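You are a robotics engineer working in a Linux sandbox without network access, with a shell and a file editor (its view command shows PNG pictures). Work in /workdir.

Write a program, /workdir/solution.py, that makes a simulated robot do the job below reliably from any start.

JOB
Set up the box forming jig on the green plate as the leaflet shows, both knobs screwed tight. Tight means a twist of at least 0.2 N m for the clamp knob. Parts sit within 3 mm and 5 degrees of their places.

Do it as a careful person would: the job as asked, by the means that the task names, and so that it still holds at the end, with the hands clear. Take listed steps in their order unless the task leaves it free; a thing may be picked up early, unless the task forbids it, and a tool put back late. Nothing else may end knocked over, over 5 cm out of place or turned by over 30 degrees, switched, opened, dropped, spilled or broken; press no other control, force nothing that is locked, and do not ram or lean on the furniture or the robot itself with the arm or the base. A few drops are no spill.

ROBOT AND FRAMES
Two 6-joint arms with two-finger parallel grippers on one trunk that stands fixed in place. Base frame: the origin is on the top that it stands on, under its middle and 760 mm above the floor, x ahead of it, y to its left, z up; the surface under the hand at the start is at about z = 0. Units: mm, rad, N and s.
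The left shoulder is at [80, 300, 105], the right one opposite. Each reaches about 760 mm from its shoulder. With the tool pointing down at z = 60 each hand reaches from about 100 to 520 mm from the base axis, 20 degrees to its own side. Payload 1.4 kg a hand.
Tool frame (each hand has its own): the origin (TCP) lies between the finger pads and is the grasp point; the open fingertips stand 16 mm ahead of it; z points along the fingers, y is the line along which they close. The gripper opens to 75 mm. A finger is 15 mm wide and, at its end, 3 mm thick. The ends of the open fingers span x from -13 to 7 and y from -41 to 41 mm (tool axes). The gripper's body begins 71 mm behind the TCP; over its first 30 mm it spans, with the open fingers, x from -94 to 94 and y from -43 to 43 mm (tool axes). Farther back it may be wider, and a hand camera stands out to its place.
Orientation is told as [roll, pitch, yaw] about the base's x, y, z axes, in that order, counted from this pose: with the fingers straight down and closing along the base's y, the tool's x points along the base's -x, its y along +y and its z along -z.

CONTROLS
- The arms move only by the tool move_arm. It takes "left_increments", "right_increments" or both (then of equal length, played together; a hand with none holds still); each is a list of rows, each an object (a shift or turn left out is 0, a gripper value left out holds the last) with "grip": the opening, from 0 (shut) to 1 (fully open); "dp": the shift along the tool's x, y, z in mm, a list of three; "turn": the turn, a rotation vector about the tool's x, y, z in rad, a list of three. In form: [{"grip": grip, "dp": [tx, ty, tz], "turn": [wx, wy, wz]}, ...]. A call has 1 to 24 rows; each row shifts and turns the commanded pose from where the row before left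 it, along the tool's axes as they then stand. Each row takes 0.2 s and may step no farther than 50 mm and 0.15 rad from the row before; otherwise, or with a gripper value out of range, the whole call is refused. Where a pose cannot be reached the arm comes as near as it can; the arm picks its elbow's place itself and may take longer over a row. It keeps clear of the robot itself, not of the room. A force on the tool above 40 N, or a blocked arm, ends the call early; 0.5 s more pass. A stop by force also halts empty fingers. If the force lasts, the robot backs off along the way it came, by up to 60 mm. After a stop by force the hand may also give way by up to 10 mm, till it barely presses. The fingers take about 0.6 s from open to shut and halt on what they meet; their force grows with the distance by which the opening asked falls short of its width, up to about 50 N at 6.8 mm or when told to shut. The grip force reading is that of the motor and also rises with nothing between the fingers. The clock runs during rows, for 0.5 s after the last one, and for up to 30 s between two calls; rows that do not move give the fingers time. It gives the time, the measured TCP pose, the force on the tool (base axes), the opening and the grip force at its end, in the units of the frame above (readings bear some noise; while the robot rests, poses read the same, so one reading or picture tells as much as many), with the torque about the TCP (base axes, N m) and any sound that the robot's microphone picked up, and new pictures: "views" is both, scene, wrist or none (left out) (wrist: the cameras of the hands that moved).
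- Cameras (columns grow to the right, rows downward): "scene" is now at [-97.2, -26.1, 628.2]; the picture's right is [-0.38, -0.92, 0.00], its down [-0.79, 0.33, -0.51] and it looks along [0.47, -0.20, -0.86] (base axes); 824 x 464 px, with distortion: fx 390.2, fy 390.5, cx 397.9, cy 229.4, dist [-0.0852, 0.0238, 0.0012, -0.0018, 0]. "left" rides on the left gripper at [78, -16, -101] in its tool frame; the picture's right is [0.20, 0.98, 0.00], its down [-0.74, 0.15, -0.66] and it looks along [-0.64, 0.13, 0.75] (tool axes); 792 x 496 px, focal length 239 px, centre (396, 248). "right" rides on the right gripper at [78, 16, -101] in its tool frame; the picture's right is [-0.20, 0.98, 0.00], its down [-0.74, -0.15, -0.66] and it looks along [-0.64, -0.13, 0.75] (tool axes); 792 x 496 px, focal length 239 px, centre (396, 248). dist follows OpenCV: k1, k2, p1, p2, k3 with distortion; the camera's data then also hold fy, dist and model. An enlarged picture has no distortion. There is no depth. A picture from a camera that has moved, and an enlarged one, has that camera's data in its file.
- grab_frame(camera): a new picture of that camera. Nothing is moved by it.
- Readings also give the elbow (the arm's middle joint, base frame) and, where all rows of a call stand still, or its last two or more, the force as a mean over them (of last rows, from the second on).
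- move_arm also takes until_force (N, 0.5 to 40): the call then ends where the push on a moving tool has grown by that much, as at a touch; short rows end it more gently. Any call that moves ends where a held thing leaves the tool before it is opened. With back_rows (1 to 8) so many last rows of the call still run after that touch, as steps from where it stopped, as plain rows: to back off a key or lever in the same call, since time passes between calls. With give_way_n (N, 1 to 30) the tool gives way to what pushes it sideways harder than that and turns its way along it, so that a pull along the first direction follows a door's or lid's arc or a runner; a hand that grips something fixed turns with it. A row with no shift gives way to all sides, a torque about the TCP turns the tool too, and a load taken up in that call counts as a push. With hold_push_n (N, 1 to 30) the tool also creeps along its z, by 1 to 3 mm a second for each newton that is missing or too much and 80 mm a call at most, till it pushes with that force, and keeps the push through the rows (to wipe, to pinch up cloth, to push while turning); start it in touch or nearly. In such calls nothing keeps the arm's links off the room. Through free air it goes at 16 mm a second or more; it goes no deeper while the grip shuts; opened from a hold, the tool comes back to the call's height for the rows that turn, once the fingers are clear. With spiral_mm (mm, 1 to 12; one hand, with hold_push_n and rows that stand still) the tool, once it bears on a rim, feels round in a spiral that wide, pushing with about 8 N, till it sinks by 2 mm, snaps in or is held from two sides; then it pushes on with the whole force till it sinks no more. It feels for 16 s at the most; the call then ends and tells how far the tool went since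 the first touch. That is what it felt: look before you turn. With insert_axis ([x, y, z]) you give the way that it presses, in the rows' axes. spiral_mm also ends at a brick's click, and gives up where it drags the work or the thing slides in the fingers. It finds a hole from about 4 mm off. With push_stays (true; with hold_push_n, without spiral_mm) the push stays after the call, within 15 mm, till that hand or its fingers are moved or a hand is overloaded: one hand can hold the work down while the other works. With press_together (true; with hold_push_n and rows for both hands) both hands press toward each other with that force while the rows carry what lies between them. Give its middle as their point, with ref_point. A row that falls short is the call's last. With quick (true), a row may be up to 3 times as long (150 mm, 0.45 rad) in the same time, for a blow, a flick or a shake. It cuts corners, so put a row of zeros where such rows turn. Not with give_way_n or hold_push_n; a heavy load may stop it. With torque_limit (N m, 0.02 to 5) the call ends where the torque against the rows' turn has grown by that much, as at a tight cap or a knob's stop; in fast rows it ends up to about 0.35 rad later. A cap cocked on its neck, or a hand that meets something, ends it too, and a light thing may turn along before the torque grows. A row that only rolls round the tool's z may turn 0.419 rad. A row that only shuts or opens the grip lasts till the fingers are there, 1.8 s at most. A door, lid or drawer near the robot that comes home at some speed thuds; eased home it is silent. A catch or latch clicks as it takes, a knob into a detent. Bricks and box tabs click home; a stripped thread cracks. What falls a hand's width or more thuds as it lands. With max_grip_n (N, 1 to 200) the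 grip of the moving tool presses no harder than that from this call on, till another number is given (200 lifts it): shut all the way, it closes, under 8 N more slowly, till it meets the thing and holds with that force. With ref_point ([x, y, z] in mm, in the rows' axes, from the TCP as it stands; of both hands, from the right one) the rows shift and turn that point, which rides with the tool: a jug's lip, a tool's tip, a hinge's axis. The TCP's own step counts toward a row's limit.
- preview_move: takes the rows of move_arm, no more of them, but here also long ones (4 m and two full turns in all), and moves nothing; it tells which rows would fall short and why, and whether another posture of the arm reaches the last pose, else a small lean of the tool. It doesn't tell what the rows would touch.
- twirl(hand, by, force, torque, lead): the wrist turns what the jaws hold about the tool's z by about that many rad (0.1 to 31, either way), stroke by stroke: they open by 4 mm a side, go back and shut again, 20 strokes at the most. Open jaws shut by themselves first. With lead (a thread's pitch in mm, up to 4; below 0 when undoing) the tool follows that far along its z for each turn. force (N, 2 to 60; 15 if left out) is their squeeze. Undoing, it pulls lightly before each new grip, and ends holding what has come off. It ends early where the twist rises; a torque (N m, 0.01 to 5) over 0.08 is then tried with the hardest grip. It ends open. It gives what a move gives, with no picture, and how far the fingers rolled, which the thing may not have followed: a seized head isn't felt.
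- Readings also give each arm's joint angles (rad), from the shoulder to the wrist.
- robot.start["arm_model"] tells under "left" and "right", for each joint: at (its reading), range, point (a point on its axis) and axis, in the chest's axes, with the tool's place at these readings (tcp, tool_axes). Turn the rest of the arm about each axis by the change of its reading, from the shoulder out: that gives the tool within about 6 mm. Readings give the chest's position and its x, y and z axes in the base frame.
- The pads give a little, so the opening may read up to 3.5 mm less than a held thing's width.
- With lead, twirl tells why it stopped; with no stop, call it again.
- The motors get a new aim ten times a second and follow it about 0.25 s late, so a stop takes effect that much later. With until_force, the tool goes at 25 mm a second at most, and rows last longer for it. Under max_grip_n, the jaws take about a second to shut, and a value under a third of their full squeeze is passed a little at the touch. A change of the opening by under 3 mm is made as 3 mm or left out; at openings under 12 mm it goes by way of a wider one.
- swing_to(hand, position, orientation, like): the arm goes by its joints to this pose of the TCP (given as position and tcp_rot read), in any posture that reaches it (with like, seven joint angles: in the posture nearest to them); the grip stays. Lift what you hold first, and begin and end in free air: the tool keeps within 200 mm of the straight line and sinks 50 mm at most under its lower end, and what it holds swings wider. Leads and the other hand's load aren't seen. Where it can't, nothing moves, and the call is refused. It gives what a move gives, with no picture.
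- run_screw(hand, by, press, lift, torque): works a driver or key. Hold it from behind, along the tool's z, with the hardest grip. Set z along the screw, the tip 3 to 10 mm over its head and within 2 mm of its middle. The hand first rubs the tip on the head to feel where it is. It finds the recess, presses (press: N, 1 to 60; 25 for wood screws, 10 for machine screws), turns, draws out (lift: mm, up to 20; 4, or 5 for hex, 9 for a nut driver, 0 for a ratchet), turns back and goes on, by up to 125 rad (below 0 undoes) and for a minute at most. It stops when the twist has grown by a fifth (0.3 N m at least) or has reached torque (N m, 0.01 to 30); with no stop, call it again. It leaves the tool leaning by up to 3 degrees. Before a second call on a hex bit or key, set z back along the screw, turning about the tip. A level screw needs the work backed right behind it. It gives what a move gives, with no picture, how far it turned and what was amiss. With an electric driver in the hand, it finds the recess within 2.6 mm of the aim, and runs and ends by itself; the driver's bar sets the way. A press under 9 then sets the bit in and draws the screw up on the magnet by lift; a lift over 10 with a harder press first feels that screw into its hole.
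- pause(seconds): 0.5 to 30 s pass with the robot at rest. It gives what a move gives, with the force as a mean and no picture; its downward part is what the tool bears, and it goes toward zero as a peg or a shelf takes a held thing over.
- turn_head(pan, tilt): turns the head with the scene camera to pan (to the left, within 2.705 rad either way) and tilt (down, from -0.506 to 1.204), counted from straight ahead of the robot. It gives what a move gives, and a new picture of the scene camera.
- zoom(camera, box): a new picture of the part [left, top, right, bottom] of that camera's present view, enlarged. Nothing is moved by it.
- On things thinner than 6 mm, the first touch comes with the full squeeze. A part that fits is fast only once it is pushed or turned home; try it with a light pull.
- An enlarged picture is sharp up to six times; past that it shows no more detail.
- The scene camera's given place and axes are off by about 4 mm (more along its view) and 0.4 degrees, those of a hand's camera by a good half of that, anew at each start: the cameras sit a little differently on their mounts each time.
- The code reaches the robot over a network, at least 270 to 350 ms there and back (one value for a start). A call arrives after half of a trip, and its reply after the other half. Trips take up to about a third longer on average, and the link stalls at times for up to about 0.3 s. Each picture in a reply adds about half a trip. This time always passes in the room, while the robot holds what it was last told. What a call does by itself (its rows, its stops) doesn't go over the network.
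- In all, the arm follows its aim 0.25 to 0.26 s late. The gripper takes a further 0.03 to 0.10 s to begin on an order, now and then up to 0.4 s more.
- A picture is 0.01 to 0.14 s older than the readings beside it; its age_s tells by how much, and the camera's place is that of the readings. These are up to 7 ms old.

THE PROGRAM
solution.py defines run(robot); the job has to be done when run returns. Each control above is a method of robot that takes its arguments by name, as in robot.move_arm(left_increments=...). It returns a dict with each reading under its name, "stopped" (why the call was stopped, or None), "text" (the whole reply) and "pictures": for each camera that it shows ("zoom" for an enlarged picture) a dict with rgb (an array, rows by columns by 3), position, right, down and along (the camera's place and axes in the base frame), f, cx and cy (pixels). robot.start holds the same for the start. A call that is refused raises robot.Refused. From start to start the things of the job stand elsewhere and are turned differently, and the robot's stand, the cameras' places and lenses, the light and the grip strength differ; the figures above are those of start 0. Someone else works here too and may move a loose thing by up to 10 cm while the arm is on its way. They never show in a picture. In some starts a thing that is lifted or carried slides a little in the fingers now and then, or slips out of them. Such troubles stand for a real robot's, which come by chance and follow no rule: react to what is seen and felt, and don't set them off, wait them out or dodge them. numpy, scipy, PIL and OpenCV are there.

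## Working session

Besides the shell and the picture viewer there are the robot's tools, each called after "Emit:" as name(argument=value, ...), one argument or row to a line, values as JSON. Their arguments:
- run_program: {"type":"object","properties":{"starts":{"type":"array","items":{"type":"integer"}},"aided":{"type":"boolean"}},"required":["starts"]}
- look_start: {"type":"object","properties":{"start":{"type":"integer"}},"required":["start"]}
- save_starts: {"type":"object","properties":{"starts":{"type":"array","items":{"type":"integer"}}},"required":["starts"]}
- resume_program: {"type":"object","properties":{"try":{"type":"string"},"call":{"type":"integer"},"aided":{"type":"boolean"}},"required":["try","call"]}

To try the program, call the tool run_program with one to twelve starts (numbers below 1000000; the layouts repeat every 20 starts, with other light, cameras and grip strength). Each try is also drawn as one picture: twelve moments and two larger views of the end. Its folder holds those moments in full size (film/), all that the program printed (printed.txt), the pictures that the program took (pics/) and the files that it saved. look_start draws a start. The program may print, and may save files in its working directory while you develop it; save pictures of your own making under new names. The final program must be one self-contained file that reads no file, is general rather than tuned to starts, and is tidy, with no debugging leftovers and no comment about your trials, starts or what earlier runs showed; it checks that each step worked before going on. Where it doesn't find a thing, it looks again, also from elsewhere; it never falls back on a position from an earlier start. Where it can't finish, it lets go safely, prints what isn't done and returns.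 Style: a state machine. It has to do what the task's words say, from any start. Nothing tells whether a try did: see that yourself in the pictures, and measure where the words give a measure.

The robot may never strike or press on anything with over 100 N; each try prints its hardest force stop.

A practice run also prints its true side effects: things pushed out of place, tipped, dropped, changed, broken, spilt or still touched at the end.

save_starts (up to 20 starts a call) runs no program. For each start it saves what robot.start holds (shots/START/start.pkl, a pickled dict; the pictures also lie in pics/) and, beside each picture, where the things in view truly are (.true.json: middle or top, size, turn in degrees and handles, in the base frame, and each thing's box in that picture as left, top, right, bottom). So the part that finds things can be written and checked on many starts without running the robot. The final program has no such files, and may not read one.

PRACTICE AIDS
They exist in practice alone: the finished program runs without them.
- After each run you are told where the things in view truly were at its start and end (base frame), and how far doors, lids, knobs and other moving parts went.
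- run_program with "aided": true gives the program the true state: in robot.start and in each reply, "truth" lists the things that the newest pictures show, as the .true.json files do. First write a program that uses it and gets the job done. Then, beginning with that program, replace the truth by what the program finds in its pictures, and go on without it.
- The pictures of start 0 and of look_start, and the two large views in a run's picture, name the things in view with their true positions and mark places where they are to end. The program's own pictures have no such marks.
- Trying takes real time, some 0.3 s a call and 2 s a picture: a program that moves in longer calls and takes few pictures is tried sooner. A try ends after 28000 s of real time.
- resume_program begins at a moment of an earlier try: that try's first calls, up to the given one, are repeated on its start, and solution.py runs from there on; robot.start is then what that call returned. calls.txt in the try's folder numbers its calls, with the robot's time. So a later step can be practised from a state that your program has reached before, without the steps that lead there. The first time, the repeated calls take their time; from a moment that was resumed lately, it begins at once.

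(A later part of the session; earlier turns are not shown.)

Emit:
run_program(
  starts=[65,66,69,72,74,75,77,44],
)

```text
start 65: the program ran to its end; ended at 889 s after 452 calls; force stops 0; side effects: none; picture: runs/020_start65/film.png
truly, at the start (base frame, mm): jig plate middle [290.0, -105.0, 19.0], turned -90.0 degrees; corner block middle [192.0, 169.0, 23.0], turned -7.0 degrees; corner block middle [220.0, 99.0, 23.0], turned -90.0 degrees; corner block middle [286.0, 171.0, 23.0], turned 0.0 degrees; corner block middle [286.0, 99.0, 23.0], turned -90.0 degrees; side fence middle [344.0, 135.0, 20.0], turned -90.0 degrees; side fence middle [397.0, 135.0, 20.0], turned -90.0 degrees; former block middle [331.0, -320.0, 33.0], turned 0.0 degrees; clamp knob middle [213.0, -291.0, 19.0], turned -90.0 degrees; clamp knob middle [270.0, -407.0, 19.0], turned 128.0 degrees; front wall middle [392.0, 308.0, 20.0], turned to 13.0 degrees (shut 90.0, open 0.0); far front hook tab middle [405.0, 300.0, 12.0], turned to -0.0 degrees (shut 90.0, open 0.0); near lid corner tab middle [387.0, 310.0, 4.0], turned to 0.0 degrees (shut 90.0, open 0.0); near lid corner tab middle [393.0, 299.0, 3.0], turned to 0.0 degrees (shut 90.0, open 0.0); near lid corner tab middle [384.0, 295.0, 2.0], turned to 0.0 degrees (shut 90.0, open 0.0); front wall middle [372.0, 362.0, 14.0], turned to -0.0 degrees (shut 90.0, open 0.0)
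truly, at the end (base frame, mm): jig plate middle [290.0, -105.0, 19.0], turned -90.0 degrees; corner block middle [238.0, -19.0, 23.0], turned 90.0 degrees; corner block middle [343.0, -192.0, 23.0], turned -91.0 degrees; corner block middle [341.0, -18.0, 23.0], turned 0.0 degrees; corner block middle [239.0, -191.0, 23.0], turned -179.0 degrees; side fence middle [220.0, -106.0, 20.0], turned -90.0 degrees; side fence middle [361.0, -105.0, 20.0], turned -90.0 degrees; former block middle [290.0, -106.0, 33.0], turned 90.0 degrees; creasing stick middle [291.0, -229.0, 59.0], turned -118.0 degrees; clamp knob middle [361.0, -105.0, 42.0], turned -171.0 degrees; clamp knob middle [219.0, -105.0, 42.0], turned -79.0 degrees; yellow t-shirt middle [78.0, 644.0, 32.0], its own corners (two of the hem, then the upper outer ends) [[-1.0, 639.0, 1.0], [71.0, 649.0, 1.0], [127.0, 546.0, 1.0], [23.0, 721.0, 1.0]], the middle of its top edge [161.0, 622.0, 5.0], 20% lying open; charging plug middle [158.0, -487.0, 4.0], turned -154.0 degrees; far lid corner tab middle [251.0, 475.0, 1.0], turned to 0.0 degrees (shut 90.0, open 0.0); far lid corner tab middle [280.0, 491.0, 5.0], turned to 0.0 degrees (shut 90.0, open 0.0); far lid corner tab middle [269.0, 481.0, 4.0], turned to 0.0 degrees (shut 90.0, open 0.0)
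truly, parts that move: front wall turns from 90 (shut) to 0 (open) degrees: 13 at the start, 13 to 13 on the way, 13 at the end; far front hook tab turns from 90 (shut) to 0 (open) degrees: -0 at the start, -0 to 20 on the way, 20 at the end; near lid corner tab turns from 90 (shut) to 0 (open) degrees: 0 at the start, 0 to 0 on the way, 0 at the end; near lid corner tab turns from 90 (shut) to 0 (open) degrees: 0 at the start, 0 to 0 on the way, 0 at the end; near lid corner tab turns from 90 (shut) to 0 (open) degrees: 0 at the start, 0 to 0 on the way, 0 at the end; front wall turns from 90 (shut) to 0 (open) degrees: -0 at the start, -0 to -0 on the way, -0 at the end; near lid side flap turns from 90 (shut) to 0 (open) degrees: 88.7 at the start, 22 to 88.7 on the way, 88.7 at the end; far lid side flap turns from 90 (shut) to 0 (open) degrees: 88.7 at the start, 88.7 to 88.7 on the way, 88.7 at the end
The jig is set up.

start 66: the program ran to its end; ended at 1056 s after 558 calls; force stops 0; side effects: none; picture: runs/020_start66/film.png
truly, at the start (base frame, mm): jig plate middle [290.0, -105.0, 19.0], turned -90.0 degrees; corner block middle [214.0, 201.0, 23.0], turned -4.0 degrees; corner block middle [190.0, 86.0, 23.0], turned -63.0 degrees; corner block middle [286.0, 171.0, 23.0], turned 0.0 degrees; corner block middle [286.0, 99.0, 23.0], turned -90.0 degrees; side fence middle [344.0, 135.0, 20.0], turned -90.0 degrees; side fence middle [397.0, 135.0, 20.0], turned -90.0 degrees; former block middle [401.0, -401.0, 34.0], turned -168.0 degrees; clamp knob middle [213.0, -291.0, 19.0], turned -90.0 degrees; clamp knob middle [213.0, -343.0, 19.0], turned -90.0 degrees; front wall middle [392.0, 308.0, 20.0], turned to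 13.0 degrees (shut 90.0, open 0.0); far front hook tab middle [405.0, 300.0, 12.0], turned to -0.0 degrees (shut 90.0, open 0.0); near lid corner tab middle [387.0, 310.0, 4.0], turned to 0.0 degrees (shut 90.0, open 0.0); near lid corner tab middle [393.0, 299.0, 3.0], turned to 0.0 degrees (shut 90.0, open 0.0); near lid corner tab middle [384.0, 295.0, 2.0], turned to 0.0 degrees (shut 90.0, open 0.0); front wall middle [372.0, 362.0, 14.0], turned to -0.0 degrees (shut 90.0, open 0.0)
truly, at the end (base frame, mm): jig plate middle [290.0, -105.0, 19.0], turned -90.0 degrees; corner block middle [342.0, -18.0, 23.0], turned 0.0 degrees; corner block middle [341.0, -191.0, 23.0], turned -90.0 degrees; corner block middle [238.0, -17.0, 23.0], turned 90.0 degrees; corner block middle [237.0, -192.0, 23.0], turned -180.0 degrees; side fence middle [218.0, -105.0, 20.0], turned -90.0 degrees; side fence middle [361.0, -105.0, 20.0], turned 90.0 degrees; former block middle [290.0, -104.0, 33.0], turned -90.0 degrees; creasing stick middle [291.0, -228.0, 59.0], turned -16.0 degrees; clamp knob middle [219.0, -105.0, 42.0], turned -36.0 degrees; clamp knob middle [361.0, -105.0, 42.0], turned -45.0 degrees; yellow t-shirt middle [78.0, 644.0, 32.0], its own corners (two of the hem, then the upper outer ends) [[-1.0, 639.0, 1.0], [71.0, 649.0, 1.0], [127.0, 546.0, 1.0], [23.0, 721.0, 1.0]], the middle of its top edge [161.0, 622.0, 5.0], 20% lying open; far lid corner tab middle [251.0, 475.0, 1.0], turned to 0.0 degrees (shut 90.0, open 0.0); far lid corner tab middle [280.0, 491.0, 5.0], turned to 0.0 degrees (shut 90.0, open 0.0); far lid corner tab middle [269.0, 481.0, 4.0], turned to 0.0 degrees (shut 90.0, open 0.0); near front hook tab middle [266.0, 466.0, 13.0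], turned to -0.0 degrees (shut 90.0, open 0.0)
truly, parts that move: front wall turns from 90 (shut) to 0 (open) degrees: 13 at the start, 13 to 13 on the way, 13 at the end; far front hook tab turns from 90 (shut) to 0 (open) degrees: -0 at the start, -0 to 20 on the way, 20 at the end; near lid corner tab turns from 90 (shut) to 0 (open) degrees: 0 at the start, 0 to 0 on the way, 0 at the end; near lid corner tab turns from 90 (shut) to 0 (open) degrees: 0 at the start, 0 to 0 on the way, 0 at the end; near lid corner tab turns from 90 (shut) to 0 (open) degrees: 0 at the start, 0 to 0 on the way, 0 at the end; front wall turns from 90 (shut) to 0 (open) degrees: -0 at the start, -0 to -0 on the way, -0 at the end; near lid side flap turns from 90 (shut) to 0 (open) degrees: 88.7 at the start, 88.7 to 88.7 on the way, 88.7 at the end; far lid side flap turns from 90 (shut) to 0 (open) degrees: 88.7 at the start, -0 to 88.7 on the way, 88.7 at the end
Setback in state grip: the part has left the right hand
The jig is set up.

start 69: the program ran to its end; ended at 959 s after 507 calls; force stops 0; side effects: none; picture: runs/020_start69/film.png
truly, at the start (base frame, mm): jig plate middle [290.0, -105.0, 19.0], turned -90.0 degrees; corner block middle [225.0, 192.0, 23.0], turned 85.0 degrees; corner block middle [196.0, 82.0, 23.0], turned -55.0 degrees; corner block middle [286.0, 171.0, 23.0], turned 0.0 degrees; corner block middle [279.0, 105.0, 23.0], turned -128.0 degrees; side fence middle [344.0, 135.0, 20.0], turned -90.0 degrees; side fence middle [397.0, 135.0, 20.0], turned -90.0 degrees; former block middle [382.0, -353.0, 34.0], turned -153.0 degrees; clamp knob middle [213.0, -291.0, 19.0], turned -90.0 degrees; clamp knob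 middle [213.0, -343.0, 19.0], turned -90.0 degrees; front wall middle [392.0, 308.0, 20.0], turned to 13.0 degrees (shut 90.0, open 0.0); far front hook tab middle [405.0, 300.0, 12.0], turned to -0.0 degrees (shut 90.0, open 0.0); near lid corner tab middle [387.0, 310.0, 4.0], turned to 0.0 degrees (shut 90.0, open 0.0); near lid corner tab middle [393.0, 299.0, 3.0], turned to 0.0 degrees (shut 90.0, open 0.0); near lid corner tab middle [384.0, 295.0, 2.0], turned to 0.0 degrees (shut 90.0, open 0.0); front wall middle [372.0, 362.0, 14.0], turned to -0.0 degrees (shut 90.0, open 0.0)
truly, at the end (base frame, mm): jig plate middle [290.0, -105.0, 19.0], turned -90.0 degrees; corner block middle [238.0, -18.0, 23.0], turned 90.0 degrees; corner block middle [237.0, -192.0, 23.0], turned -179.0 degrees; corner block middle [342.0, -18.0, 23.0], turned 0.0 degrees; corner block middle [342.0, -191.0, 23.0], turned -90.0 degrees; side fence middle [219.0, -105.0, 20.0], turned -90.0 degrees; side fence middle [360.0, -106.0, 20.0], turned -90.0 degrees; former block middle [291.0, -104.0, 33.0], turned -90.0 degrees; creasing stick middle [290.0, -229.0, 59.0], turned -112.0 degrees; clamp knob middle [219.0, -105.0, 42.0], turned -43.0 degrees; clamp knob middle [361.0, -105.0, 42.0], turned -21.0 degrees; charging plug middle [158.0, -487.0, 4.0], turned -154.0 degrees; far lid corner tab middle [251.0, 475.0, 1.0], turned to 0.0 degrees (shut 90.0, open 0.0); far lid corner tab middle [269.0, 481.0, 4.0], turned to 0.0 degrees (shut 90.0, open 0.0); far lid corner tab middle [280.0, 491.0, 5.0], turned to 0.0 degrees (shut 90.0, open 0.0); near front hook tab middle [266.0, 466.0, 13.0], turned to -0.0 degrees (shut 90.0, open 0.0)
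truly, parts that move: front wall turns from 90 (shut) to 0 (open) degrees: 13 at the start, 13 to 13 on the way, 13 at the end; far front hook tab turns from 90 (shut) to 0 (open) degrees: -0 at the start, -0 to 20 on the way, 20 at the end; near lid corner tab turns from 90 (shut) to 0 (open) degrees: 0 at the start, 0 to 0 on the way, 0 at the end; near lid corner tab turns from 90 (shut) to 0 (open) degrees: 0 at the start, 0 to 0 on the way, 0 at the end; near lid corner tab turns from 90 (shut) to 0 (open) degrees: 0 at the start, 0 to 0 on the way, 0 at the end; front wall turns from 90 (shut) to 0 (open) degrees: -0 at the start, -0 to -0 on the way, -0 at the end; near lid side flap turns from 90 (shut) to 0 (open) degrees: 88.7 at the start, 22 to 88.7 on the way, 88.7 at the end; far lid side flap turns from 90 (shut) to 0 (open) degrees: 88.7 at the start, -0 to 88.7 on the way, 88.7 at the end
The jig is set up.

start 72: the program ran to its end; ended at 1352 s after 642 calls; force stops 0; side effects: none; picture: runs/020_start72/film.png
truly, at the start (base frame, mm): jig plate middle [290.0, -155.0, 19.0], turned -90.0 degrees; corner block middle [220.0, 121.0, 23.0], turned -90.0 degrees; corner block middle [220.0, 49.0, 23.0], turned -90.0 degrees; corner block middle [286.0, 121.0, 23.0], turned 0.0 degrees; corner block middle [286.0, 49.0, 23.0], turned -90.0 degrees; side fence middle [344.0, 85.0, 20.0], turned -90.0 degrees; side fence middle [397.0, 85.0, 20.0], turned -90.0 degrees; former block middle [397.0, -461.0, 34.0], turned 149.0 degrees; creasing stick middle [213.0, -447.0, 59.0], turned -90.0 degrees; clamp knob middle [213.0, -341.0, 19.0], turned -90.0 degrees; front wall middle [392.0, 258.0, 20.0], turned to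 13.0 degrees (shut 90.0, open 0.0); front wall middle [372.0, 312.0, 14.0], turned to -0.0 degrees (shut 90.0, open 0.0); box blank middle [442.0, 318.0, 16.0], turned -130.0 degrees; far front hook tab middle [405.0, 250.0, 12.0], turned to -0.0 degrees (shut 90.0, open 0.0); near lid corner tab middle [387.0, 260.0, 4.0], turned to 0.0 degrees (shut 90.0, open 0.0); near lid corner tab middle [393.0, 249.0, 3.0], turned to 0.0 degrees (shut 90.0, open 0.0)
truly, at the end (base frame, mm): jig plate middle [290.0, -155.0, 19.0], turned -90.0 degrees; corner block middle [342.0, -68.0, 23.0], turned 0.0 degrees; corner block middle [342.0, -242.0, 23.0], turned -90.0 degrees; corner block middle [237.0, -68.0, 23.0], turned 89.0 degrees; corner block middle [238.0, -242.0, 23.0], turned -180.0 degrees; side fence middle [218.0, -156.0, 20.0], turned -90.0 degrees; side fence middle [361.0, -155.0, 20.0], turned -90.0 degrees; former block middle [290.0, -154.0, 33.0], turned -90.0 degrees; creasing stick middle [291.0, -279.0, 59.0], turned -135.0 degrees; clamp knob middle [219.0, -155.0, 43.0], turned -27.0 degrees; clamp knob middle [361.0, -155.0, 42.0], turned -65.0 degrees; yellow t-shirt middle [78.0, 594.0, 32.0], its own corners (two of the hem, then the upper outer ends) [[-1.0, 589.0, 1.0], [71.0, 599.0, 1.0], [127.0, 496.0, 1.0], [23.0, 671.0, 1.0]], the middle of its top edge [161.0, 572.0, 5.0], 20% lying open; charging plug middle [158.0, -537.0, 4.0], turned -154.0 degrees; far lid corner tab middle [251.0, 425.0, 1.0], turned to 0.0 degrees (shut 90.0, open 0.0); far lid corner tab middle [280.0, 441.0, 5.0], turned to 0.0 degrees (shut 90.0, open 0.0); far lid corner tab middle [269.0, 431.0, 4.0], turned to 0.0 degrees (shut 90.0, open 0.0)
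truly, parts that move: front wall turns from 90 (shut) to 0 (open) degrees: 13 at the start, 13 to 13 on the way, 13 at the end; front wall turns from 90 (shut) to 0 (open) degrees: -0 at the start, -0 to -0 on the way, -0 at the end; far front hook tab turns from 90 (shut) to 0 (open) degrees: -0 at the start, -0 to 20 on the way, 20 at the end; near lid corner tab turns from 90 (shut) to 0 (open) degrees: 0 at the start, 0 to 0 on the way, 0 at the end; near lid corner tab turns from 90 (shut) to 0 (open) degrees: 0 at the start, 0 to 0 on the way, 0 at the end; near lid side flap turns from 90 (shut) to 0 (open) degrees: 88.7 at the start, 22 to 88.7 on the way, 88.7 at the end; far lid side flap turns from 90 (shut) to 0 (open) degrees: 88.7 at the start, -0 to 88.7 on the way, 88.7 at the end; box lid turns from 0 (shut) to 150 (open) degrees: 2.5 at the start, 2.5 to 3 on the way, 2.5 at the end
Setback in state approach: the fence cannot be gripped
Setback in state approach: no grasp of the fence holds good
Setback in state approach: no grasp of the fence holds good
The jig is set up.

start 74: the program ran to its end; ended at 940 s after 490 calls; force stops 0; side effects: none; picture: runs/020_start74/film.png
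truly, at the start (base frame, mm): jig plate middle [290.0, -155.0, 19.0], turned -90.0 degrees; corner block middle [190.0, 134.0, 23.0], turned 149.0 degrees; corner block middle [220.0, 49.0, 23.0], turned -90.0 degrees; corner block middle [286.0, 121.0, 23.0], turned 0.0 degrees; corner block middle [286.0, 49.0, 23.0], turned -90.0 degrees; side fence middle [344.0, 85.0, 20.0], turned -90.0 degrees; side fence middle [397.0, 85.0, 20.0], turned -90.0 degrees; former block middle [421.0, -418.0, 34.0], turned -88.0 degrees; creasing stick middle [208.0, -452.0, 59.0], turned -90.0 degrees; clamp knob middle [208.0, -346.0, 19.0], turned -90.0 degrees; front wall middle [392.0, 258.0, 20.0], turned to 13.0 degrees (shut 90.0, open 0.0); front wall middle [372.0, 312.0, 14.0], turned to -0.0 degrees (shut 90.0, open 0.0); box blank middle [442.0, 318.0, 16.0], turned -130.0 degrees; far front hook tab middle [405.0, 250.0, 12.0], turned to -0.0 degrees (shut 90.0, open 0.0); near lid corner tab middle [387.0, 260.0, 4.0], turned to 0.0 degrees (shut 90.0, open 0.0); near lid corner tab middle [393.0, 249.0, 3.0], turned to 0.0 degrees (shut 90.0, open 0.0)
truly, at the end (base frame, mm): jig plate middle [290.0, -155.0, 19.0], turned -90.0 degrees; corner block middle [238.0, -67.0, 23.0], turned 90.0 degrees; corner block middle [341.0, -243.0, 23.0], turned -90.0 degrees; corner block middle [237.0, -241.0, 23.0], turned -180.0 degrees; corner block middle [342.0, -67.0, 23.0], turned 0.0 degrees; side fence middle [219.0, -154.0, 20.0], turned -90.0 degrees; side fence middle [362.0, -156.0, 20.0], turned 90.0 degrees; former block middle [290.0, -154.0, 33.0], turned -90.0 degrees; creasing stick middle [290.0, -278.0, 59.0], turned -39.0 degrees; clamp knob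 middle [219.0, -155.0, 42.0], turned -36.0 degrees; clamp knob middle [361.0, -155.0, 42.0], turned -66.0 degrees; yellow t-shirt middle [78.0, 594.0, 32.0], its own corners (two of the hem, then the upper outer ends) [[-1.0, 589.0, 1.0], [71.0, 599.0, 1.0], [127.0, 496.0, 1.0], [23.0, 671.0, 1.0]], the middle of its top edge [161.0, 572.0, 5.0], 20% lying open; far lid corner tab middle [251.0, 425.0, 1.0], turned to 0.0 degrees (shut 90.0, open 0.0); far lid corner tab middle [280.0, 441.0, 5.0], turned to 0.0 degrees (shut 90.0, open 0.0); far lid corner tab middle [269.0, 431.0, 4.0], turned to 0.0 degrees (shut 90.0, open 0.0); near end wall middle [321.0, 469.0, 14.0], turned to -0.0 degrees (shut 90.0, open 0.0)
truly, parts that move: front wall turns from 90 (shut) to 0 (open) degrees: 13 at the start, 13 to 13 on the way, 13 at the end; front wall turns from 90 (shut) to 0 (open) degrees: -0 at the start, -0 to -0 on the way, -0 at the end; far front hook tab turns from 90 (shut) to 0 (open) degrees: -0 at the start, -0 to 20 on the way, 20 at the end; near lid corner tab turns from 90 (shut) to 0 (open) degrees: 0 at the start, 0 to 0 on the way, 0 at the end; near lid corner tab turns from 90 (shut) to 0 (open) degrees: 0 at the start, 0 to 0 on the way, 0 at the end; far lid side flap turns from 90 (shut) to 0 (open) degrees: 88.7 at the start, 88.7 to 88.7 on the way, 88.7 at the end; far lid corner tab turns from 90 (shut) to 0 (open) degrees: 0 at the start, 0 to 0 on the way, 0 at the end; near end wall turns from 90 (shut) to 0 (open) degrees: -0 at the start, -0 to -0 on the way, -0 at the end
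The jig is set up.

start 75: the program ran to its end; ended at 1999 s after 806 calls; force stops 0; side effects: none; picture: runs/020_start75/film.png
truly, at the start (base frame, mm): jig plate middle [290.0, -155.0, 19.0], turned -90.0 degrees; corner block middle [202.0, 129.0, 23.0], turned 38.0 degrees; corner block middle [220.0, 49.0, 23.0], turned -90.0 degrees; corner block middle [280.0, 107.0, 23.0], turned -6.0 degrees; corner block middle [286.0, 49.0, 23.0], turned -90.0 degrees; side fence middle [344.0, 85.0, 20.0], turned -90.0 degrees; side fence middle [397.0, 85.0, 20.0], turned -90.0 degrees; former block middle [306.0, -396.0, 33.0], turned -91.0 degrees; creasing stick middle [213.0, -447.0, 59.0], turned -90.0 degrees; front wall middle [392.0, 258.0, 20.0], turned to 13.0 degrees (shut 90.0, open 0.0); front wall middle [372.0, 312.0, 14.0], turned to -0.0 degrees (shut 90.0, open 0.0); box blank middle [442.0, 318.0, 16.0], turned -130.0 degrees; far front hook tab middle [405.0, 250.0, 12.0], turned to -0.0 degrees (shut 90.0, open 0.0); near lid corner tab middle [387.0, 260.0, 4.0], turned to 0.0 degrees (shut 90.0, open 0.0); near lid corner tab middle [393.0, 249.0, 3.0], turned to 0.0 degrees (shut 90.0, open 0.0); near front hook tab middle [314.0, 328.0, 30.0], turned to 36.0 degrees (shut 90.0, open 0.0)
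truly, at the end (base frame, mm): jig plate middle [290.0, -155.0, 19.0], turned -90.0 degrees; corner block middle [238.0, -68.0, 23.0], turned 90.0 degrees; corner block middle [343.0, -242.0, 23.0], turned -90.0 degrees; corner block middle [342.0, -68.0, 23.0], turned 0.0 degrees; corner block middle [239.0, -242.0, 23.0], turned -179.0 degrees; side fence middle [220.0, -154.0, 20.0], turned -90.0 degrees; side fence middle [362.0, -155.0, 20.0], turned -90.0 degrees; former block middle [289.0, -154.0, 33.0], turned -90.0 degrees; creasing stick middle [290.0, -277.0, 59.0], turned -28.0 degrees; clamp knob middle [361.0, -155.0, 42.0], turned -13.0 degrees; clamp knob middle [219.0, -155.0, 42.0], turned -77.0 degrees; yellow t-shirt middle [78.0, 594.0, 32.0], its own corners (two of the hem, then the upper outer ends) [[-1.0, 589.0, 1.0], [71.0, 599.0, 1.0], [127.0, 496.0, 1.0], [23.0, 671.0, 1.0]], the middle of its top edge [161.0, 572.0, 5.0], 20% lying open; mobile phone middle [361.0, -528.0, 5.0], turned -93.0 degrees; far lid corner tab middle [251.0, 425.0, 1.0], turned to 0.0 degrees (shut 90.0, open 0.0); far lid corner tab middle [280.0, 441.0, 5.0], turned to 0.0 degrees (shut 90.0, open 0.0); far lid corner tab middle [269.0, 431.0, 4.0], turned to 0.0 degrees (shut 90.0, open 0.0)
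truly, parts that move: front wall turns from 90 (shut) to 0 (open) degrees: 13 at the start, 13 to 13 on the way, 13 at the end; front wall turns from 90 (shut) to 0 (open) degrees: -0 at the start, -0 to -0 on the way, -0 at the end; far front hook tab turns from 90 (shut) to 0 (open) degrees: -0 at the start, -0 to 20 on the way, 20 at the end; near lid corner tab turns from 90 (shut) to 0 (open) degrees: 0 at the start, 0 to 0 on the way, 0 at the end; near lid corner tab turns from 90 (shut) to 0 (open) degrees: 0 at the start, 0 to 0 on the way, 0 at the end; near front hook tab turns from 90 (shut) to 0 (open) degrees: 36 at the start, -0 to 36 on the way, -0 at the end; far lid side flap turns from 90 (shut) to 0 (open) degrees: 88.7 at the start, 0 to 88.7 on the way, 88.7 at the end; far lid corner tab turns from 90 (shut) to 0 (open) degrees: 0 at the start, 0 to 0 on the way, 0 at the end
Setback in state approach: the knob is not where it was
Setback in state approach: the knob cannot be gripped
Setback in state approach: the knob is not where it was
Setback in state approach: the knob cannot be gripped
Setback in state approach: the knob cannot be gripped
Setback in state approach: the knob cannot be gripped
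Setback in state approach: the knob is not where it was
Setback in state approach: the way is out of reach
Setback in state approach: the knob cannot be gripped
Setback in state grip: the right hand does not reach its aim
Setback in state approach: the knob cannot be gripped
Setback in state approach: the knob cannot be gripped
Setback in state approach: the knob cannot be gripped
Setback in state approach: the knob cannot be gripped
The jig is set up.

start 77: the program ran to its end; ended at 1089 s after 591 calls; force stops 0; side effects: none; picture: runs/020_start77/film.png
truly, at the start (base frame, mm): jig plate middle [290.0, -55.0, 19.0], turned -90.0 degrees; corner block middle [220.0, 221.0, 23.0], turned -90.0 degrees; corner block middle [220.0, 149.0, 23.0], turned -90.0 degrees; corner block middle [286.0, 221.0, 23.0], turned 0.0 degrees; corner block middle [286.0, 149.0, 23.0], turned -90.0 degrees; side fence middle [344.0, 185.0, 20.0], turned -90.0 degrees; side fence middle [397.0, 185.0, 20.0], turned -90.0 degrees; former block middle [362.0, -338.0, 34.0], turned 108.0 degrees; creasing stick middle [213.0, -347.0, 59.0], turned -90.0 degrees; clamp knob middle [177.0, -228.0, 14.0], turned 87.0 degrees; clamp knob middle [253.0, -311.0, 19.0], turned 94.0 degrees; front wall middle [392.0, 358.0, 20.0], turned to 13.0 degrees (shut 90.0, open 0.0); far front hook tab middle [405.0, 350.0, 12.0], turned to -0.0 degrees (shut 90.0, open 0.0); far front hook tab middle [476.0, 292.0, 26.0], turned to 20.0 degrees (shut 90.0, open 0.0); near lid corner tab middle [393.0, 349.0, 3.0], turned to 0.0 degrees (shut 90.0, open 0.0); near lid corner tab middle [384.0, 345.0, 2.0], turned to 0.0 degrees (shut 90.0, open 0.0)
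truly, at the end (base frame, mm): jig plate middle [290.0, -55.0, 19.0], turned -90.0 degrees; corner block middle [342.0, 32.0, 23.0], turned 0.0 degrees; corner block middle [342.0, -141.0, 23.0], turned -90.0 degrees; corner block middle [239.0, 32.0, 23.0], turned 90.0 degrees; corner block middle [237.0, -142.0, 23.0], turned -179.0 degrees; side fence middle [220.0, -55.0, 20.0], turned -90.0 degrees; side fence middle [361.0, -55.0, 20.0], turned -90.0 degrees; former block middle [290.0, -54.0, 33.0], turned -90.0 degrees; creasing stick middle [291.0, -178.0, 59.0], turned 42.0 degrees; clamp knob middle [361.0, -55.0, 43.0], turned 148.0 degrees; clamp knob middle [219.0, -55.0, 43.0], turned 178.0 degrees; far lid corner tab middle [251.0, 525.0, 1.0], turned to 0.0 degrees (shut 90.0, open 0.0); far lid corner tab middle [269.0, 531.0, 4.0], turned to 0.0 degrees (shut 90.0, open 0.0); near front hook tab middle [266.0, 516.0, 13.0], turned to -0.0 degrees (shut 90.0, open 0.0); far lid corner tab middle [280.0, 541.0, 5.0], turned to 0.0 degrees (shut 90.0, open 0.0); far lid corner tab middle [256.0, 509.0, 2.0], turned to -0.0 degrees (shut 90.0, open 0.0)
truly, parts that move: front wall turns from 90 (shut) to 0 (open) degrees: 13 at the start, 13 to 13 on the way, 13 at the end; far front hook tab turns from 90 (shut) to 0 (open) degrees: -0 at the start, -0 to -0 on the way, -0 at the end; far front hook tab turns from 90 (shut) to 0 (open) degrees: 20 at the start, 20 to 20 on the way, 20 at the end; near lid corner tab turns from 90 (shut) to 0 (open) degrees: 0 at the start, 0 to 0 on the way, 0 at the end; near lid corner tab turns from 90 (shut) to 0 (open) degrees: 0 at the start, 0 to 0 on the way, 0 at the end; far lid side flap turns from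 90 (shut) to 0 (open) degrees: 88.7 at the start, 88.7 to 88.7 on the way, 88.7 at the end; near lid side flap turns from 90 (shut) to 0 (open) degrees: 88.7 at the start, 88.7 to 88.7 on the way, 88.7 at the end; far lid corner tab turns from 90 (shut) to 0 (open) degrees: 0 at the start, 0 to 0 on the way, 0 at the end
Setback in state grip: the part has left the right hand
The jig is set up.

start 44: the program ran to its end; ended at 1004 s after 525 calls; force stops 0; side effects: none; picture: runs/020_start44/film.png
truly, at the start (base frame, mm): jig plate middle [246.0, -69.0, 19.0], turned 9.0 degrees; corner block middle [208.0, 248.0, 23.0], turned -126.0 degrees; corner block middle [180.0, 137.0, 21.0], turned -107.0 degrees; corner block middle [286.0, 240.0, 23.0], turned -151.0 degrees; corner block middle [263.0, 134.0, 23.0], turned -5.0 degrees; side fence middle [344.0, 185.0, 20.0], turned -90.0 degrees; side fence middle [397.0, 185.0, 20.0], turned -90.0 degrees; former block middle [394.0, -303.0, 33.0], turned -19.0 degrees; creasing stick middle [213.0, -347.0, 59.0], turned -90.0 degrees; clamp knob middle [213.0, -241.0, 19.0], turned -90.0 degrees; clamp knob middle [239.0, -287.0, 19.0], turned 167.0 degrees; front wall middle [392.0, 358.0, 20.0], turned to 13.0 degrees (shut 90.0, open 0.0); far front hook tab middle [405.0, 350.0, 12.0], turned to -0.0 degrees (shut 90.0, open 0.0); far front hook tab middle [476.0, 292.0, 26.0], turned to 20.0 degrees (shut 90.0, open 0.0); near lid corner tab middle [393.0, 349.0, 3.0], turned to 0.0 degrees (shut 90.0, open 0.0); near lid corner tab middle [384.0, 345.0, 2.0], turned to 0.0 degrees (shut 90.0, open 0.0)
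truly, at the end (base frame, mm): jig plate middle [246.0, -69.0, 19.0], turned 9.0 degrees; corner block middle [340.0, -108.0, 23.0], turned -81.0 degrees; corner block middle [152.0, -31.0, 23.0], turned 99.0 degrees; corner block middle [168.0, -134.0, 23.0], turned -171.0 degrees; corner block middle [324.0, -5.0, 23.0], turned 9.0 degrees; side fence middle [235.0, 0.0, 20.0], turned 9.0 degrees; side fence middle [257.0, -139.0, 20.0], turned -171.0 degrees; former block middle [245.0, -70.0, 33.0], turned 9.0 degrees; creasing stick middle [369.0, -50.0, 59.0], turned -19.0 degrees; clamp knob middle [257.0, -139.0, 42.0], turned -45.0 degrees; clamp knob middle [235.0, 1.0, 42.0], turned 106.0 degrees; far lid corner tab middle [251.0, 525.0, 1.0], turned to 0.0 degrees (shut 90.0, open 0.0); far lid corner tab middle [269.0, 531.0, 4.0], turned to 0.0 degrees (shut 90.0, open 0.0); near front hook tab middle [266.0, 516.0, 13.0], turned to -0.0 degrees (shut 90.0, open 0.0); far lid corner tab middle [280.0, 541.0, 5.0], turned to 0.0 degrees (shut 90.0, open 0.0); far lid corner tab middle [256.0, 509.0, 2.0], turned to -0.0 degrees (shut 90.0, open 0.0)
truly, parts that move: front wall turns from 90 (shut) to 0 (open) degrees: 13 at the start, 13 to 13 on the way, 13 at the end; far front hook tab turns from 90 (shut) to 0 (open) degrees: -0 at the start, -0 to -0 on the way, -0 at the end; far front hook tab turns from 90 (shut) to 0 (open) degrees: 20 at the start, 20 to 20 on the way, 20 at the end; near lid corner tab turns from 90 (shut) to 0 (open) degrees: 0 at the start, 0 to 0 on the way, 0 at the end; near lid corner tab turns from 90 (shut) to 0 (open) degrees: 0 at the start, 0 to 0 on the way, 0 at the end; far lid side flap turns from 90 (shut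) to 0 (open) degrees: 88.7 at the start, 88.7 to 88.7 on the way, 88.7 at the end; near lid side flap turns from 90 (shut) to 0 (open) degrees: 88.7 at the start, 0 to 88.7 on the way, 88.7 at the end; far lid corner tab turns from 90 (shut) to 0 (open) degrees: 0 at the start, 0 to 0 on the way, 0 at the end
Setback in state approach: there is no clear way
Setback in state grip: the part has left the left hand
The jig is set up.
```

```bash
cd /workdir; grep -h twists runs/020_*/log.txt | cut -c1-120; for s in 66 77 44; do echo "=== $s"; grep -n -B9 -A9 '^!! Setback' runs/020_start$s/log.txt | cut -c1-250; done
```

```text
  twists [18. 24. 31. 29. 31. 30. 22. 33. 34. 43. 43.]
  twists [10. 18. 26. 30. 30. 30. 30. 38. 44.]
  twists [19. 26. 22. 33. 40. 38.]
  twists [21. 24. 34. 39. 37.]
  twists [18. 34. 29. 30. 44. 42.]
  twists [17. 19. 36. 32. 31. 40. 45.]
  twists [16. 21. 29. 24. 33. 34. 31. 47. 49.]
  twists [21. 19. 21. 31. 32. 39. 42.]
  twists [10. 20. 36. 36.]
  twists [11. 17. 23. 28. 31. 39. 43.]
  twists [21. 17. 23. 31. 33. 38. 37.]
  twists [18. 22. 28. 32. 29. 32. 40. 46.]
  twists [11. 29. 25. 28. 30. 35. 44. 52.]
  twists [15. 22. 24. 28. 30. 33. 42. 52.]
  twists [19. 21. 22. 22. 29. 33. 36. 36.]
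  twists [22. 24. 32. 30. 41. 39.]
=== 66
112-  v202 0.4s plate 0.79/294 C [-0.1  0.2  0.2  0.   0.1  0. ] focus 0.77/145 at [ 296.7 -107.9    8.8] tilt 0.9 seat [ 2.1 -1.3  0.8 -0.2  0.8 -0.2] 
113-#202 t=356 choose
114-== fence right cost 0.6 w 30 steep 1 from [ 296.7 -107.9    8.8] to [ 365.7 -106.6    8. ] slot 0.2s
115-#202 t=356 approach
116-  v208 0.4s plate 0.81/332 C [ 0.2 -0.1  0.6  0.2 -0.  -0. ] focus 0.78/145 at [ 296.6 -107.6    8.8] tilt 0.2 
117-  = fence right cost 0.0 w 30 steep 0 from [ 296.6 -107.6    8.8] to [ 365.7 -106.6    8. ] slot 0.9s
118-#208 t=374 grip
119-  v210 0.4s plate 0.81/302 C [-0.3  0.5 -0.2  0.1  0.1  0.2] focus 0.77/145 at [ 296.7 -107.8    8.8] tilt 0.6 
120-   #214 move_arm stopped in row 4 (right hand): the held thing left the tool; the commanded pose is now the measured one
121:!! Setback in state grip: the part has left the right hand
122-#214 t=383 recover
123-#216 t=386 survey
124-  s222 7.4s plate [ 292.9 -107.3   -0. ] -89.9 | former [ 406. -406.    5.] t0 q0.60 | stick [ 219. -403.    6.] t0 q0.54 | fence [ 293. -108.   10.] t1 q0.75 | knob [ 217. -295.    6.] t0 q0.71 | knob [ 217. -347.    6.] t0 q0.66 
125-  seated 0.78/382 0.79/151 0.82/134 0.84/117 0.79/139 0.84/150 | open block 0.00/0.07 block 0.00/0.14 block 0.00/0.11 block 0.00/0.15 fence 0.02/0.27
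126-#222 t=395 choose
127-== fence right cost 1.2 w 30 steep 15 from [ 293.3 -108.3   10.5] to [ 363.9 -107.2    8. ] slot 0.2s
128-#222 t=395 approach
129-  v226 0.4s plate 0.73/338 C [ 1.4  0.7 -0.2  0.1 -0.   0. ] focus 0.77/145 at [ 294.5 -109.3    8.8] tilt 0.8 
130-  = fence right cost 0.5 w 30 steep 15 from [ 294.5 -109.3    8.8] to [ 363.9 -107.2    8. ] slot 0.7s
=== 77
183-  twists [22. 24. 32. 30. 41. 39.]
184-#499 t=948 choose
185-== former right cost 0.3 w 20 steep 2 from [ 370.1 -338.6    4. ] to [293.7 -53.3   8. ] slot 0.2s
186-#499 t=948 approach
187-  v502 0.6s plate 0.77/14 C [-0.6 -0.5 -0.2 -0.1  0.   0. ] focus 0.81/129 at [ 364.5 -338.3    8.6] tilt 0.8 
188-  = former right cost 0.4 w 20 steep 1 from [ 364.5 -338.3    8.6] to [293.7 -53.3   8. ] slot 1.0s
189-#502 t=953 grip
190-  v504 0.5s plate 0.71/23 C [-0.8 -0.3 -0.5 -0.1 -0.   0.2] focus 0.81/129 at [ 364.3 -338.4    8.1] tilt 0.4 
191-   #508 move_arm stopped in row 3 (right hand): the held thing left the tool; the commanded pose is now the measured one
192:!! Setback in state grip: the part has left the right hand
193-#508 t=962 recover
194-#510 t=965 survey
195-  s516 5.9s plate [292.2 -50.9  -0. ] -90.3 | former [ 359. -335.    5.] t0 q0.71 | stick [ 216. -345.    5.] t0 q0.53 
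196-  seated 0.84/309 0.77/151 0.80/134 0.81/127 0.79/139 0.84/134 0.80/132 0.66/75 0.71/80 | open block 0.00/0.08 block 0.00/0.10 block 0.00/0.06 block 0.00/0.13 former 0.00/0.41
197-#516 t=974 choose
198-== former right cost 0.6 w 20 steep 0 from [ 358.6 -335.4    4.7] to [292.2 -50.9   8. ] slot 0.2s
199-#516 t=974 approach
200-  v519 0.3s plate 0.00/0 C [ 0.4 -0.8  0.5 -0.1 -0.   0.1] focus 0.80/130 at [ 358.6 -336.9    7. ] tilt 0.4 
201-  = former right cost 0.0 w 20 steep 0 from [ 358.6 -336.9    7. ] to [292.2 -50.9   8. ] slot 0.7s
=== 44
48-  v89 0.3s plate 0.72/223 C [ 0.2  0.  -0.3  0.  -0.   0.1] held 0.80/77 slip [-3.6  0.1  0.8 -0.1  3.1  0.1] off [ 1.1 -0.6 19.9 -0.  -0.1 -0.4] 
49-  v92 0.3s plate 0.73/218 C [-0.5 -0.2  0.1 -0.  -0.  -0.1] held 0.79/77 slip [-3.6  0.1  0.7 -0.1  3.1  0. ] off [ 0.7 -0.  17.8  0.1 -0.1  0.1] 
50-#92 t=171 insert
51-  height -0.3 [-0.4, 3.0, 0.9]
52-#94 t=176 release
53-  v97 0.4s plate 0.71/305 C [ 0.1  0.3 -0.5  0.   0.1  0. ] focus 0.82/117 at [ 164.9 -128.5    8.6] tilt 1.7 seat [-0.2  0.1  0.6  1.5 -0.8  0.5] 
54-#97 t=179 choose
55-== block right cost 2.7 w 44 steep 31 from [203.8 253.3   9.5] to [ 337.  -101.5    8. ] slot 0.2s
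56-#97 t=179 approach
57:!! Setback in state approach: there is no clear way
58-#100 t=190 recover
59-#102 t=193 survey
60-  s107 4.5s plate [243.1 -64.1   0. ] 8.9 | former [ 388. -295.   13.] t1 q0.72 | stick [ 213. -344.    6.] t0 q0.61 | block [205. 254.   7.] t2 q0.75 | fence [343. 191.   6.] t2 q0.76 | fence [396. 192.   6.] t2 q0.74 | knob [ 238. -283.    6.] t
61-  seated 0.79/521 0.82/125 0.83/117 0.78/140 | open block 0.02/0.15 block 0.00/0.17 block 0.00/0.09 block 0.00/0.06
62-#107 t=195 choose
63-== block left cost 4.3 w 44 steep 14 from [205.1 254.4   6.5] to [ 337.1 -102.     8. ] slot 0.2s
64-#107 t=195 approach
65-  v111 0.4s plate 0.67/147 C [-0.1  0.1 -0.1 -0.1  0.2 -0. ] focus 0.79/139 at [204.1 253.8   9. ] tilt 0.5 
66-  = block left cost 3.7 w 44 steep 15 from [204.1 253.8   9. ] to [ 337.1 -102.     8. ] slot 0.8s
--
92-  v155 0.3s plate 0.68/274 C [0.7 0.6 0.2 0.  0.  0.1] focus 0.76/143 at [232.2   5.8   6.9] tilt 1.4 seat [ 0.1 -0.3 -1.1 -0.8 -1.1  0.1] 
93-#155 t=275 choose
94-== fence left cost 2.4 w 30 steep 15 from [394.6 191.2   8.2] to [ 254.1 -134.2    8. ] slot 0.2s
95-#155 t=275 approach
96-  v158 0.2s plate 0.00/0 C [ 0.1  0.4  0.1  0.1 -0.  -0. ] focus 0.81/134 at [394.7 192.8   8.8] tilt 0.5 
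97-  = fence left cost 2.6 w 30 steep 15 from [394.7 192.8   8.8] to [ 254.1 -134.2    8. ] slot 0.5s
98-#158 t=280 grip
99-  v161 0.2s plate 0.00/0 C [ 0.1  0.6  0.   0.1 -0.  -0. ] focus 0.82/134 at [394.8 193.3   8.8] tilt 0.4 
100-   #167 move_arm stopped in row 3 (left hand): the held thing left the tool; the commanded pose is now the measured one
101:!! Setback in state grip: the part has left the left hand
102-#167 t=292 recover
103-#169 t=295 survey
104-  s174 3.5s plate [241.6 -64.8   0. ] 9.0 | former [ 386. -295.   13.] t1 q0.72 | stick [ 212. -345.    6.] t0 q0.61 | fence [391. 191.   6.] t1 q0.69 | knob [ 237. -284.    6.] t0 q0.72 | knob [ 211. -237.    6.] t0 q0.72 
105-  seated 0.76/452 0.83/115 0.81/117 0.77/140 0.79/151 0.80/138 | open fence 0.07/0.32
106-#174 t=301 choose
107-== fence left cost 2.7 w 30 steep 1 from [391.4 191.4   5.7] to [ 252.7 -135.     8. ] slot 0.2s
108-#174 t=301 approach
109-  v178 0.4s plate 0.77/52 C [ 1.5  2.2 -0.8  0.1 -0.1  0. ] focus 0.82/145 at [391.3 191.2   9. ] tilt 0.8 
110-  = fence left cost 1.7 w 30 steep 1 from [391.3 191.2   9. ] to [ 252.7 -135.     8. ] slot 0.8s
```

```bash
cd /workdir && awk '/^== fence/{f=1} /^== knob/{exit} f' runs/020_start72/log.txt | grep -v '^#\|seated' | cut -c1-200 | head -70
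```

```text
== fence left cost 0.8 w 30 steep 14 from [332.9  85.6   8.9] to [ 211.  -153.1    8. ] slot 1.3s
  v129 0.4s plate 0.60/109 C [ 0.3 -0.2 -0.3 -0.  -0.   0.2] focus 0.85/145 at [335.4  87.4   7.6] tilt 0.8 
  = fence left cost 0.6 w 30 steep 15 from [335.4  87.4   7.6] to [ 211.  -153.1    8. ] slot 0.7s
  v132 0.4s plate 0.57/98 C [ 0.2 -0.  -0.4  0.  -0.   0.1] focus 0.85/145 at [335.4  87.7   7.7] tilt 0.5 
  v138 0.4s plate 0.76/237 C [ 0.3 -0.4  0.3 -0.1 -0.   0. ] held 0.78/111 slip [-0.   0.1 -0.7  0.2  0.2  0.1] off [ 1.6  1.1 47.2  0.6 -0.5 -0.5] 
  v145 0.3s plate 0.75/229 C [ 0.3 -0.1  0.5 -0.1  0.1  0. ] held 0.82/111 slip [-0.2  0.1 -1.6 -0.1  0.   0.3] off [-0.1 -1.2 36.  -0.4 -0.3 -0.3] 
  v147 0.3s plate 0.75/226 C [ 0.4  0.1  0.3 -0.   0.1  0. ] held 0.74/111 slip [-0.1  0.1 -1.7 -0.2  0.2  0.1] off [-0.6 -0.3 34.5 -0.1 -0.2  0.2] 
  height 0.2 [1.9, -6.4, 0.2]
  v154 0.3s plate 0.72/251 C [ 0.3  0.1  0.1 -0.   0.1  0.1] focus 0.82/139 at [ 210.7 -153.9    7.9] tilt 0.7 seat [-0.3 -0.8 -0.1 -0.4 -0.6 -0.2] 
  s161 1.3s plate [ 282.  -152.7    0. ] -89.7 | fence [392.  81.   8.] t2 q0.71 
  s166 0.2s plate [ 282.  -152.7    0. ] -89.7 
  v169 0.3s plate 0.62/134 C [-0.1 -0.5  0.   0.1 -0.1 -0. ] 
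  s169 0.9s plate [ 282.  -152.7    0. ] -89.7 | fence [388.  88.   7.] t2 q0.69 
  v171 0.2s plate 0.85/13 C [ 1.1 -1.   0.4 -0.2 -0.1  0.2] 
  v173 0.1s plate 0.00/0 C [ 0. -0. -0.  0. -0.  0.] 
  v175 0.3s plate 0.75/93 C [-0.2 -0.1 -0.3  0.1  0.1  0.1] 
  v177 0.2s plate 0.75/127 C [ 0.6 -0.2 -0.   0.  -0.   0.2] 
  v179 0.1s plate 0.00/0 C [ 0.  0. -0. -0.  0.  0.] 
  v183 0.3s plate 0.81/239 C [ 0.  -0.1  0.3  0.2 -0.   0. ] 
  v185 0.3s plate 0.80/248 C [-0.  -0.   0.7  0.  -0.  -0.1] 
  v187 0.3s plate 0.00/0 C [ 0.2 -0.   0.4 -0.  -0.1 -0. ] 
  v189 0.3s plate 0.79/322 C [-0.6  0.2 -0.5 -0.1  0.1  0.2] 
  v191 0.5s plate 0.77/302 C [ 0.3 -0.2  0.  -0.   0.  -0.1] 
  v193 0.4s plate 0.81/156 C [ 0.8  0.7 -0.2 -0.  -0.   0.1] 
  s198 4.4s plate [ 279.8 -151.7    0. ] -89.7 | former [ 390. -459.    5.] t1 q0.70 | stick [ 209. -450.    4.] t0 q0.62 | fence [386.  89.   8.] t2 q0.72 | knob [ 205. -339.    6.] t0 q0.74 | knob [
== fence right cost 7.8 w 30 steep 17 from [385.6  88.8   7.8] to [ 350.8 -151.4    8. ] slot 0.3s
  v202 0.2s plate 0.00/0 C [ 0.4  0.3  0.2  0.  -0.  -0. ] focus 0.74/145 at [387.1  89.9   8.9] tilt 0.8 
  v208 0.3s plate 0.77/108 C [ 1.3 -0.6  0.1 -0.1 -0.1  0. ] focus 0.85/134 at [386.7  89.    8.5] tilt 0.2 
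  v214 0.2s plate 0.00/0 C [ 1.4  0.2  0.6  0.1 -0.1 -0.1] focus 0.71/145 at [388.1  89.1   9.8] tilt 1.1 
!! Setback in state approach: the fence cannot be gripped
  s222 4.2s plate [ 279.5 -153.3    0. ] -89.6 | former [ 391. -461.    5.] t1 q0.70 | stick [ 209. -452.    4.] t0 q0.62 | fence [385.  87.   7.] t1 q0.72 | knob [ 205. -341.    6.] t0 q0.74 | knob [
== fence right cost 7.6 w 30 steep 16 from [385.3  87.2   7.1] to [ 350.5 -152.8    8. ] slot 0.3s
  v226 0.2s plate 0.84/1 C [ 0.6  0.9  0.5  0.1 -0.  -0.1] focus 0.71/145 at [387.   88.4   9.3] tilt 1.4 
  v232 0.3s plate 0.80/41 C [ 1.4  0.8 -0.4  0.1 -0.   0.2] focus 0.84/145 at [386.6  88.5   8.9] tilt 0.4 
  v238 0.2s plate 0.00/0 C [ 0.5  0.6  0.3  0.1 -0.  -0. ] focus 0.71/145 at [387.1  89.2   9.4] tilt 0.8 
  v244 0.3s plate 0.82/41 C [ 1.6  1.1 -0.2  0.1 -0.   0.1] focus 0.84/145 at [386.4  88.2   8.8] tilt 0.2 
!! Setback in state approach: no grasp of the fence holds good
  s252 4.2s plate [ 279.4 -154.1    0. ] -89.5 | former [ 391. -462.    6.] t1 q0.70 | stick [ 209. -453.    3.] t0 q0.62 | fence [383.  86.   9.] t1 q0.72 | knob [ 205. -342.    6.] t0 q0.74 | knob [
== fence right cost 5.8 w 30 steep 29 from [383.   85.6   9.3] to [ 350.4 -153.4    8. ] slot 0.2s
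  v256 0.2s plate 0.00/0 C [ 0.7  0.7  0.4  0.1 -0.  -0.1] focus 0.75/145 at [387.   89.    9.2] tilt 0.9 
  v262 0.3s plate 0.83/44 C [ 1.2  0.4 -0.3 -0.  -0.1 -0.1] focus 0.84/145 at [386.2  87.4   8.7] tilt 0.2 
  v268 0.2s plate 0.00/0 C [ 0.7  0.9  0.2  0.1 -0.  -0. ] focus 0.71/145 at [386.9  88.4   8.7] tilt 0.9 
  v274 0.3s plate 0.82/60 C [ 2.2  1.4 -0.1  0.  -0.1  0.1] focus 0.84/145 at [386.2  87.5   8.4] tilt 0.5 
!! Setback in state approach: no grasp of the fence holds good
  s282 3.9s plate [ 279.5 -154.9    0. ] -89.4 | former [ 391. -463.    6.] t1 q0.70 | stick [ 210. -454.    4.] t0 q0.62 | fence [385.  86.   7.] t1 q0.72 | knob [ 205. -343.    6.] t0 q0.74 | knob [
== fence right cost 7.1 w 30 steep 30 from [384.8  85.6   6.8] to [ 350.5 -154.2    8. ] slot 0.2s
  v286 0.2s plate 0.00/0 C [ 0.5  0.7  0.4  0.1 -0.  -0. ] focus 0.74/145 at [386.5  88.6   9. ] tilt 0.6 
  v289 0.2s plate 0.00/0 C [ 0.9 -0.   0.1  0.  -0.1 -0.1] focus 0.70/145 at [387.4  88.5   9.1] tilt 0.5 
  v295 0.3s plate 0.77/102 C [ 1.1  1.  -0.4  0.1 -0.  -0.1] focus 0.85/134 at [386.3  86.8   8.8] tilt 0.5 
  v301 0.2s plate 0.00/0 C [ 0.8  1.1  0.8  0.2 -0.1 -0.1] focus 0.72/145 at [387.2  88.   10.1] tilt 1.0 
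  = fence right cost 13.0 w 30 steep 16 from [387.2  88.   10.1] to [ 350.5 -154.2    8. ] slot 5.4s
  v303 0.2s plate 0.00/0 C [ 0.8  0.1 -0.2 -0.  -0.  -0.1] focus 0.73/145 at [388.   88.2   9.7] tilt 1.1 
  v310 0.3s plate 0.82/223 C [ 2.6  1.3  0.4  0.3 -0.2 -0.3] held 0.73/112 slip [ 0.6  0.6 -0.6 -0.   0.6 -0.2] off [-2.1 -2.7 39.2 -1.1  0.3  0.2] 
  v314 0.3s plate 0.82/214 C [ 1.9  1.4  0.4  0.2 -0.1 -0.2] held 0.73/105 slip [-0.5  0.4  0.2 -0.1  0.1 -0.4] off [ 1.2  1.7 34.4  0.6 -0.1  0.1] 
  v319 0.3s plate 0.82/216 C [ 2.5  0.9  0.4  0.2 -0.2 -0.3] held 0.74/106 slip [-0.7  0.5 -0.1 -0.   0.  -0.6] off [-0.8  0.3 34.7  0.1 -0.2  0.5] 
  height -1.4 [0.6, 0.1, -0.2]
  v326 0.4s plate 0.81/219 C [ 1.9  0.9  0.   0.1 -0.  -0.3] focus 0.77/140 at [ 349.6 -159.    11.9] tilt 1.6 seat [-0.9 -4.8  3.9 -1.5 -0.6 -0.6] 
```

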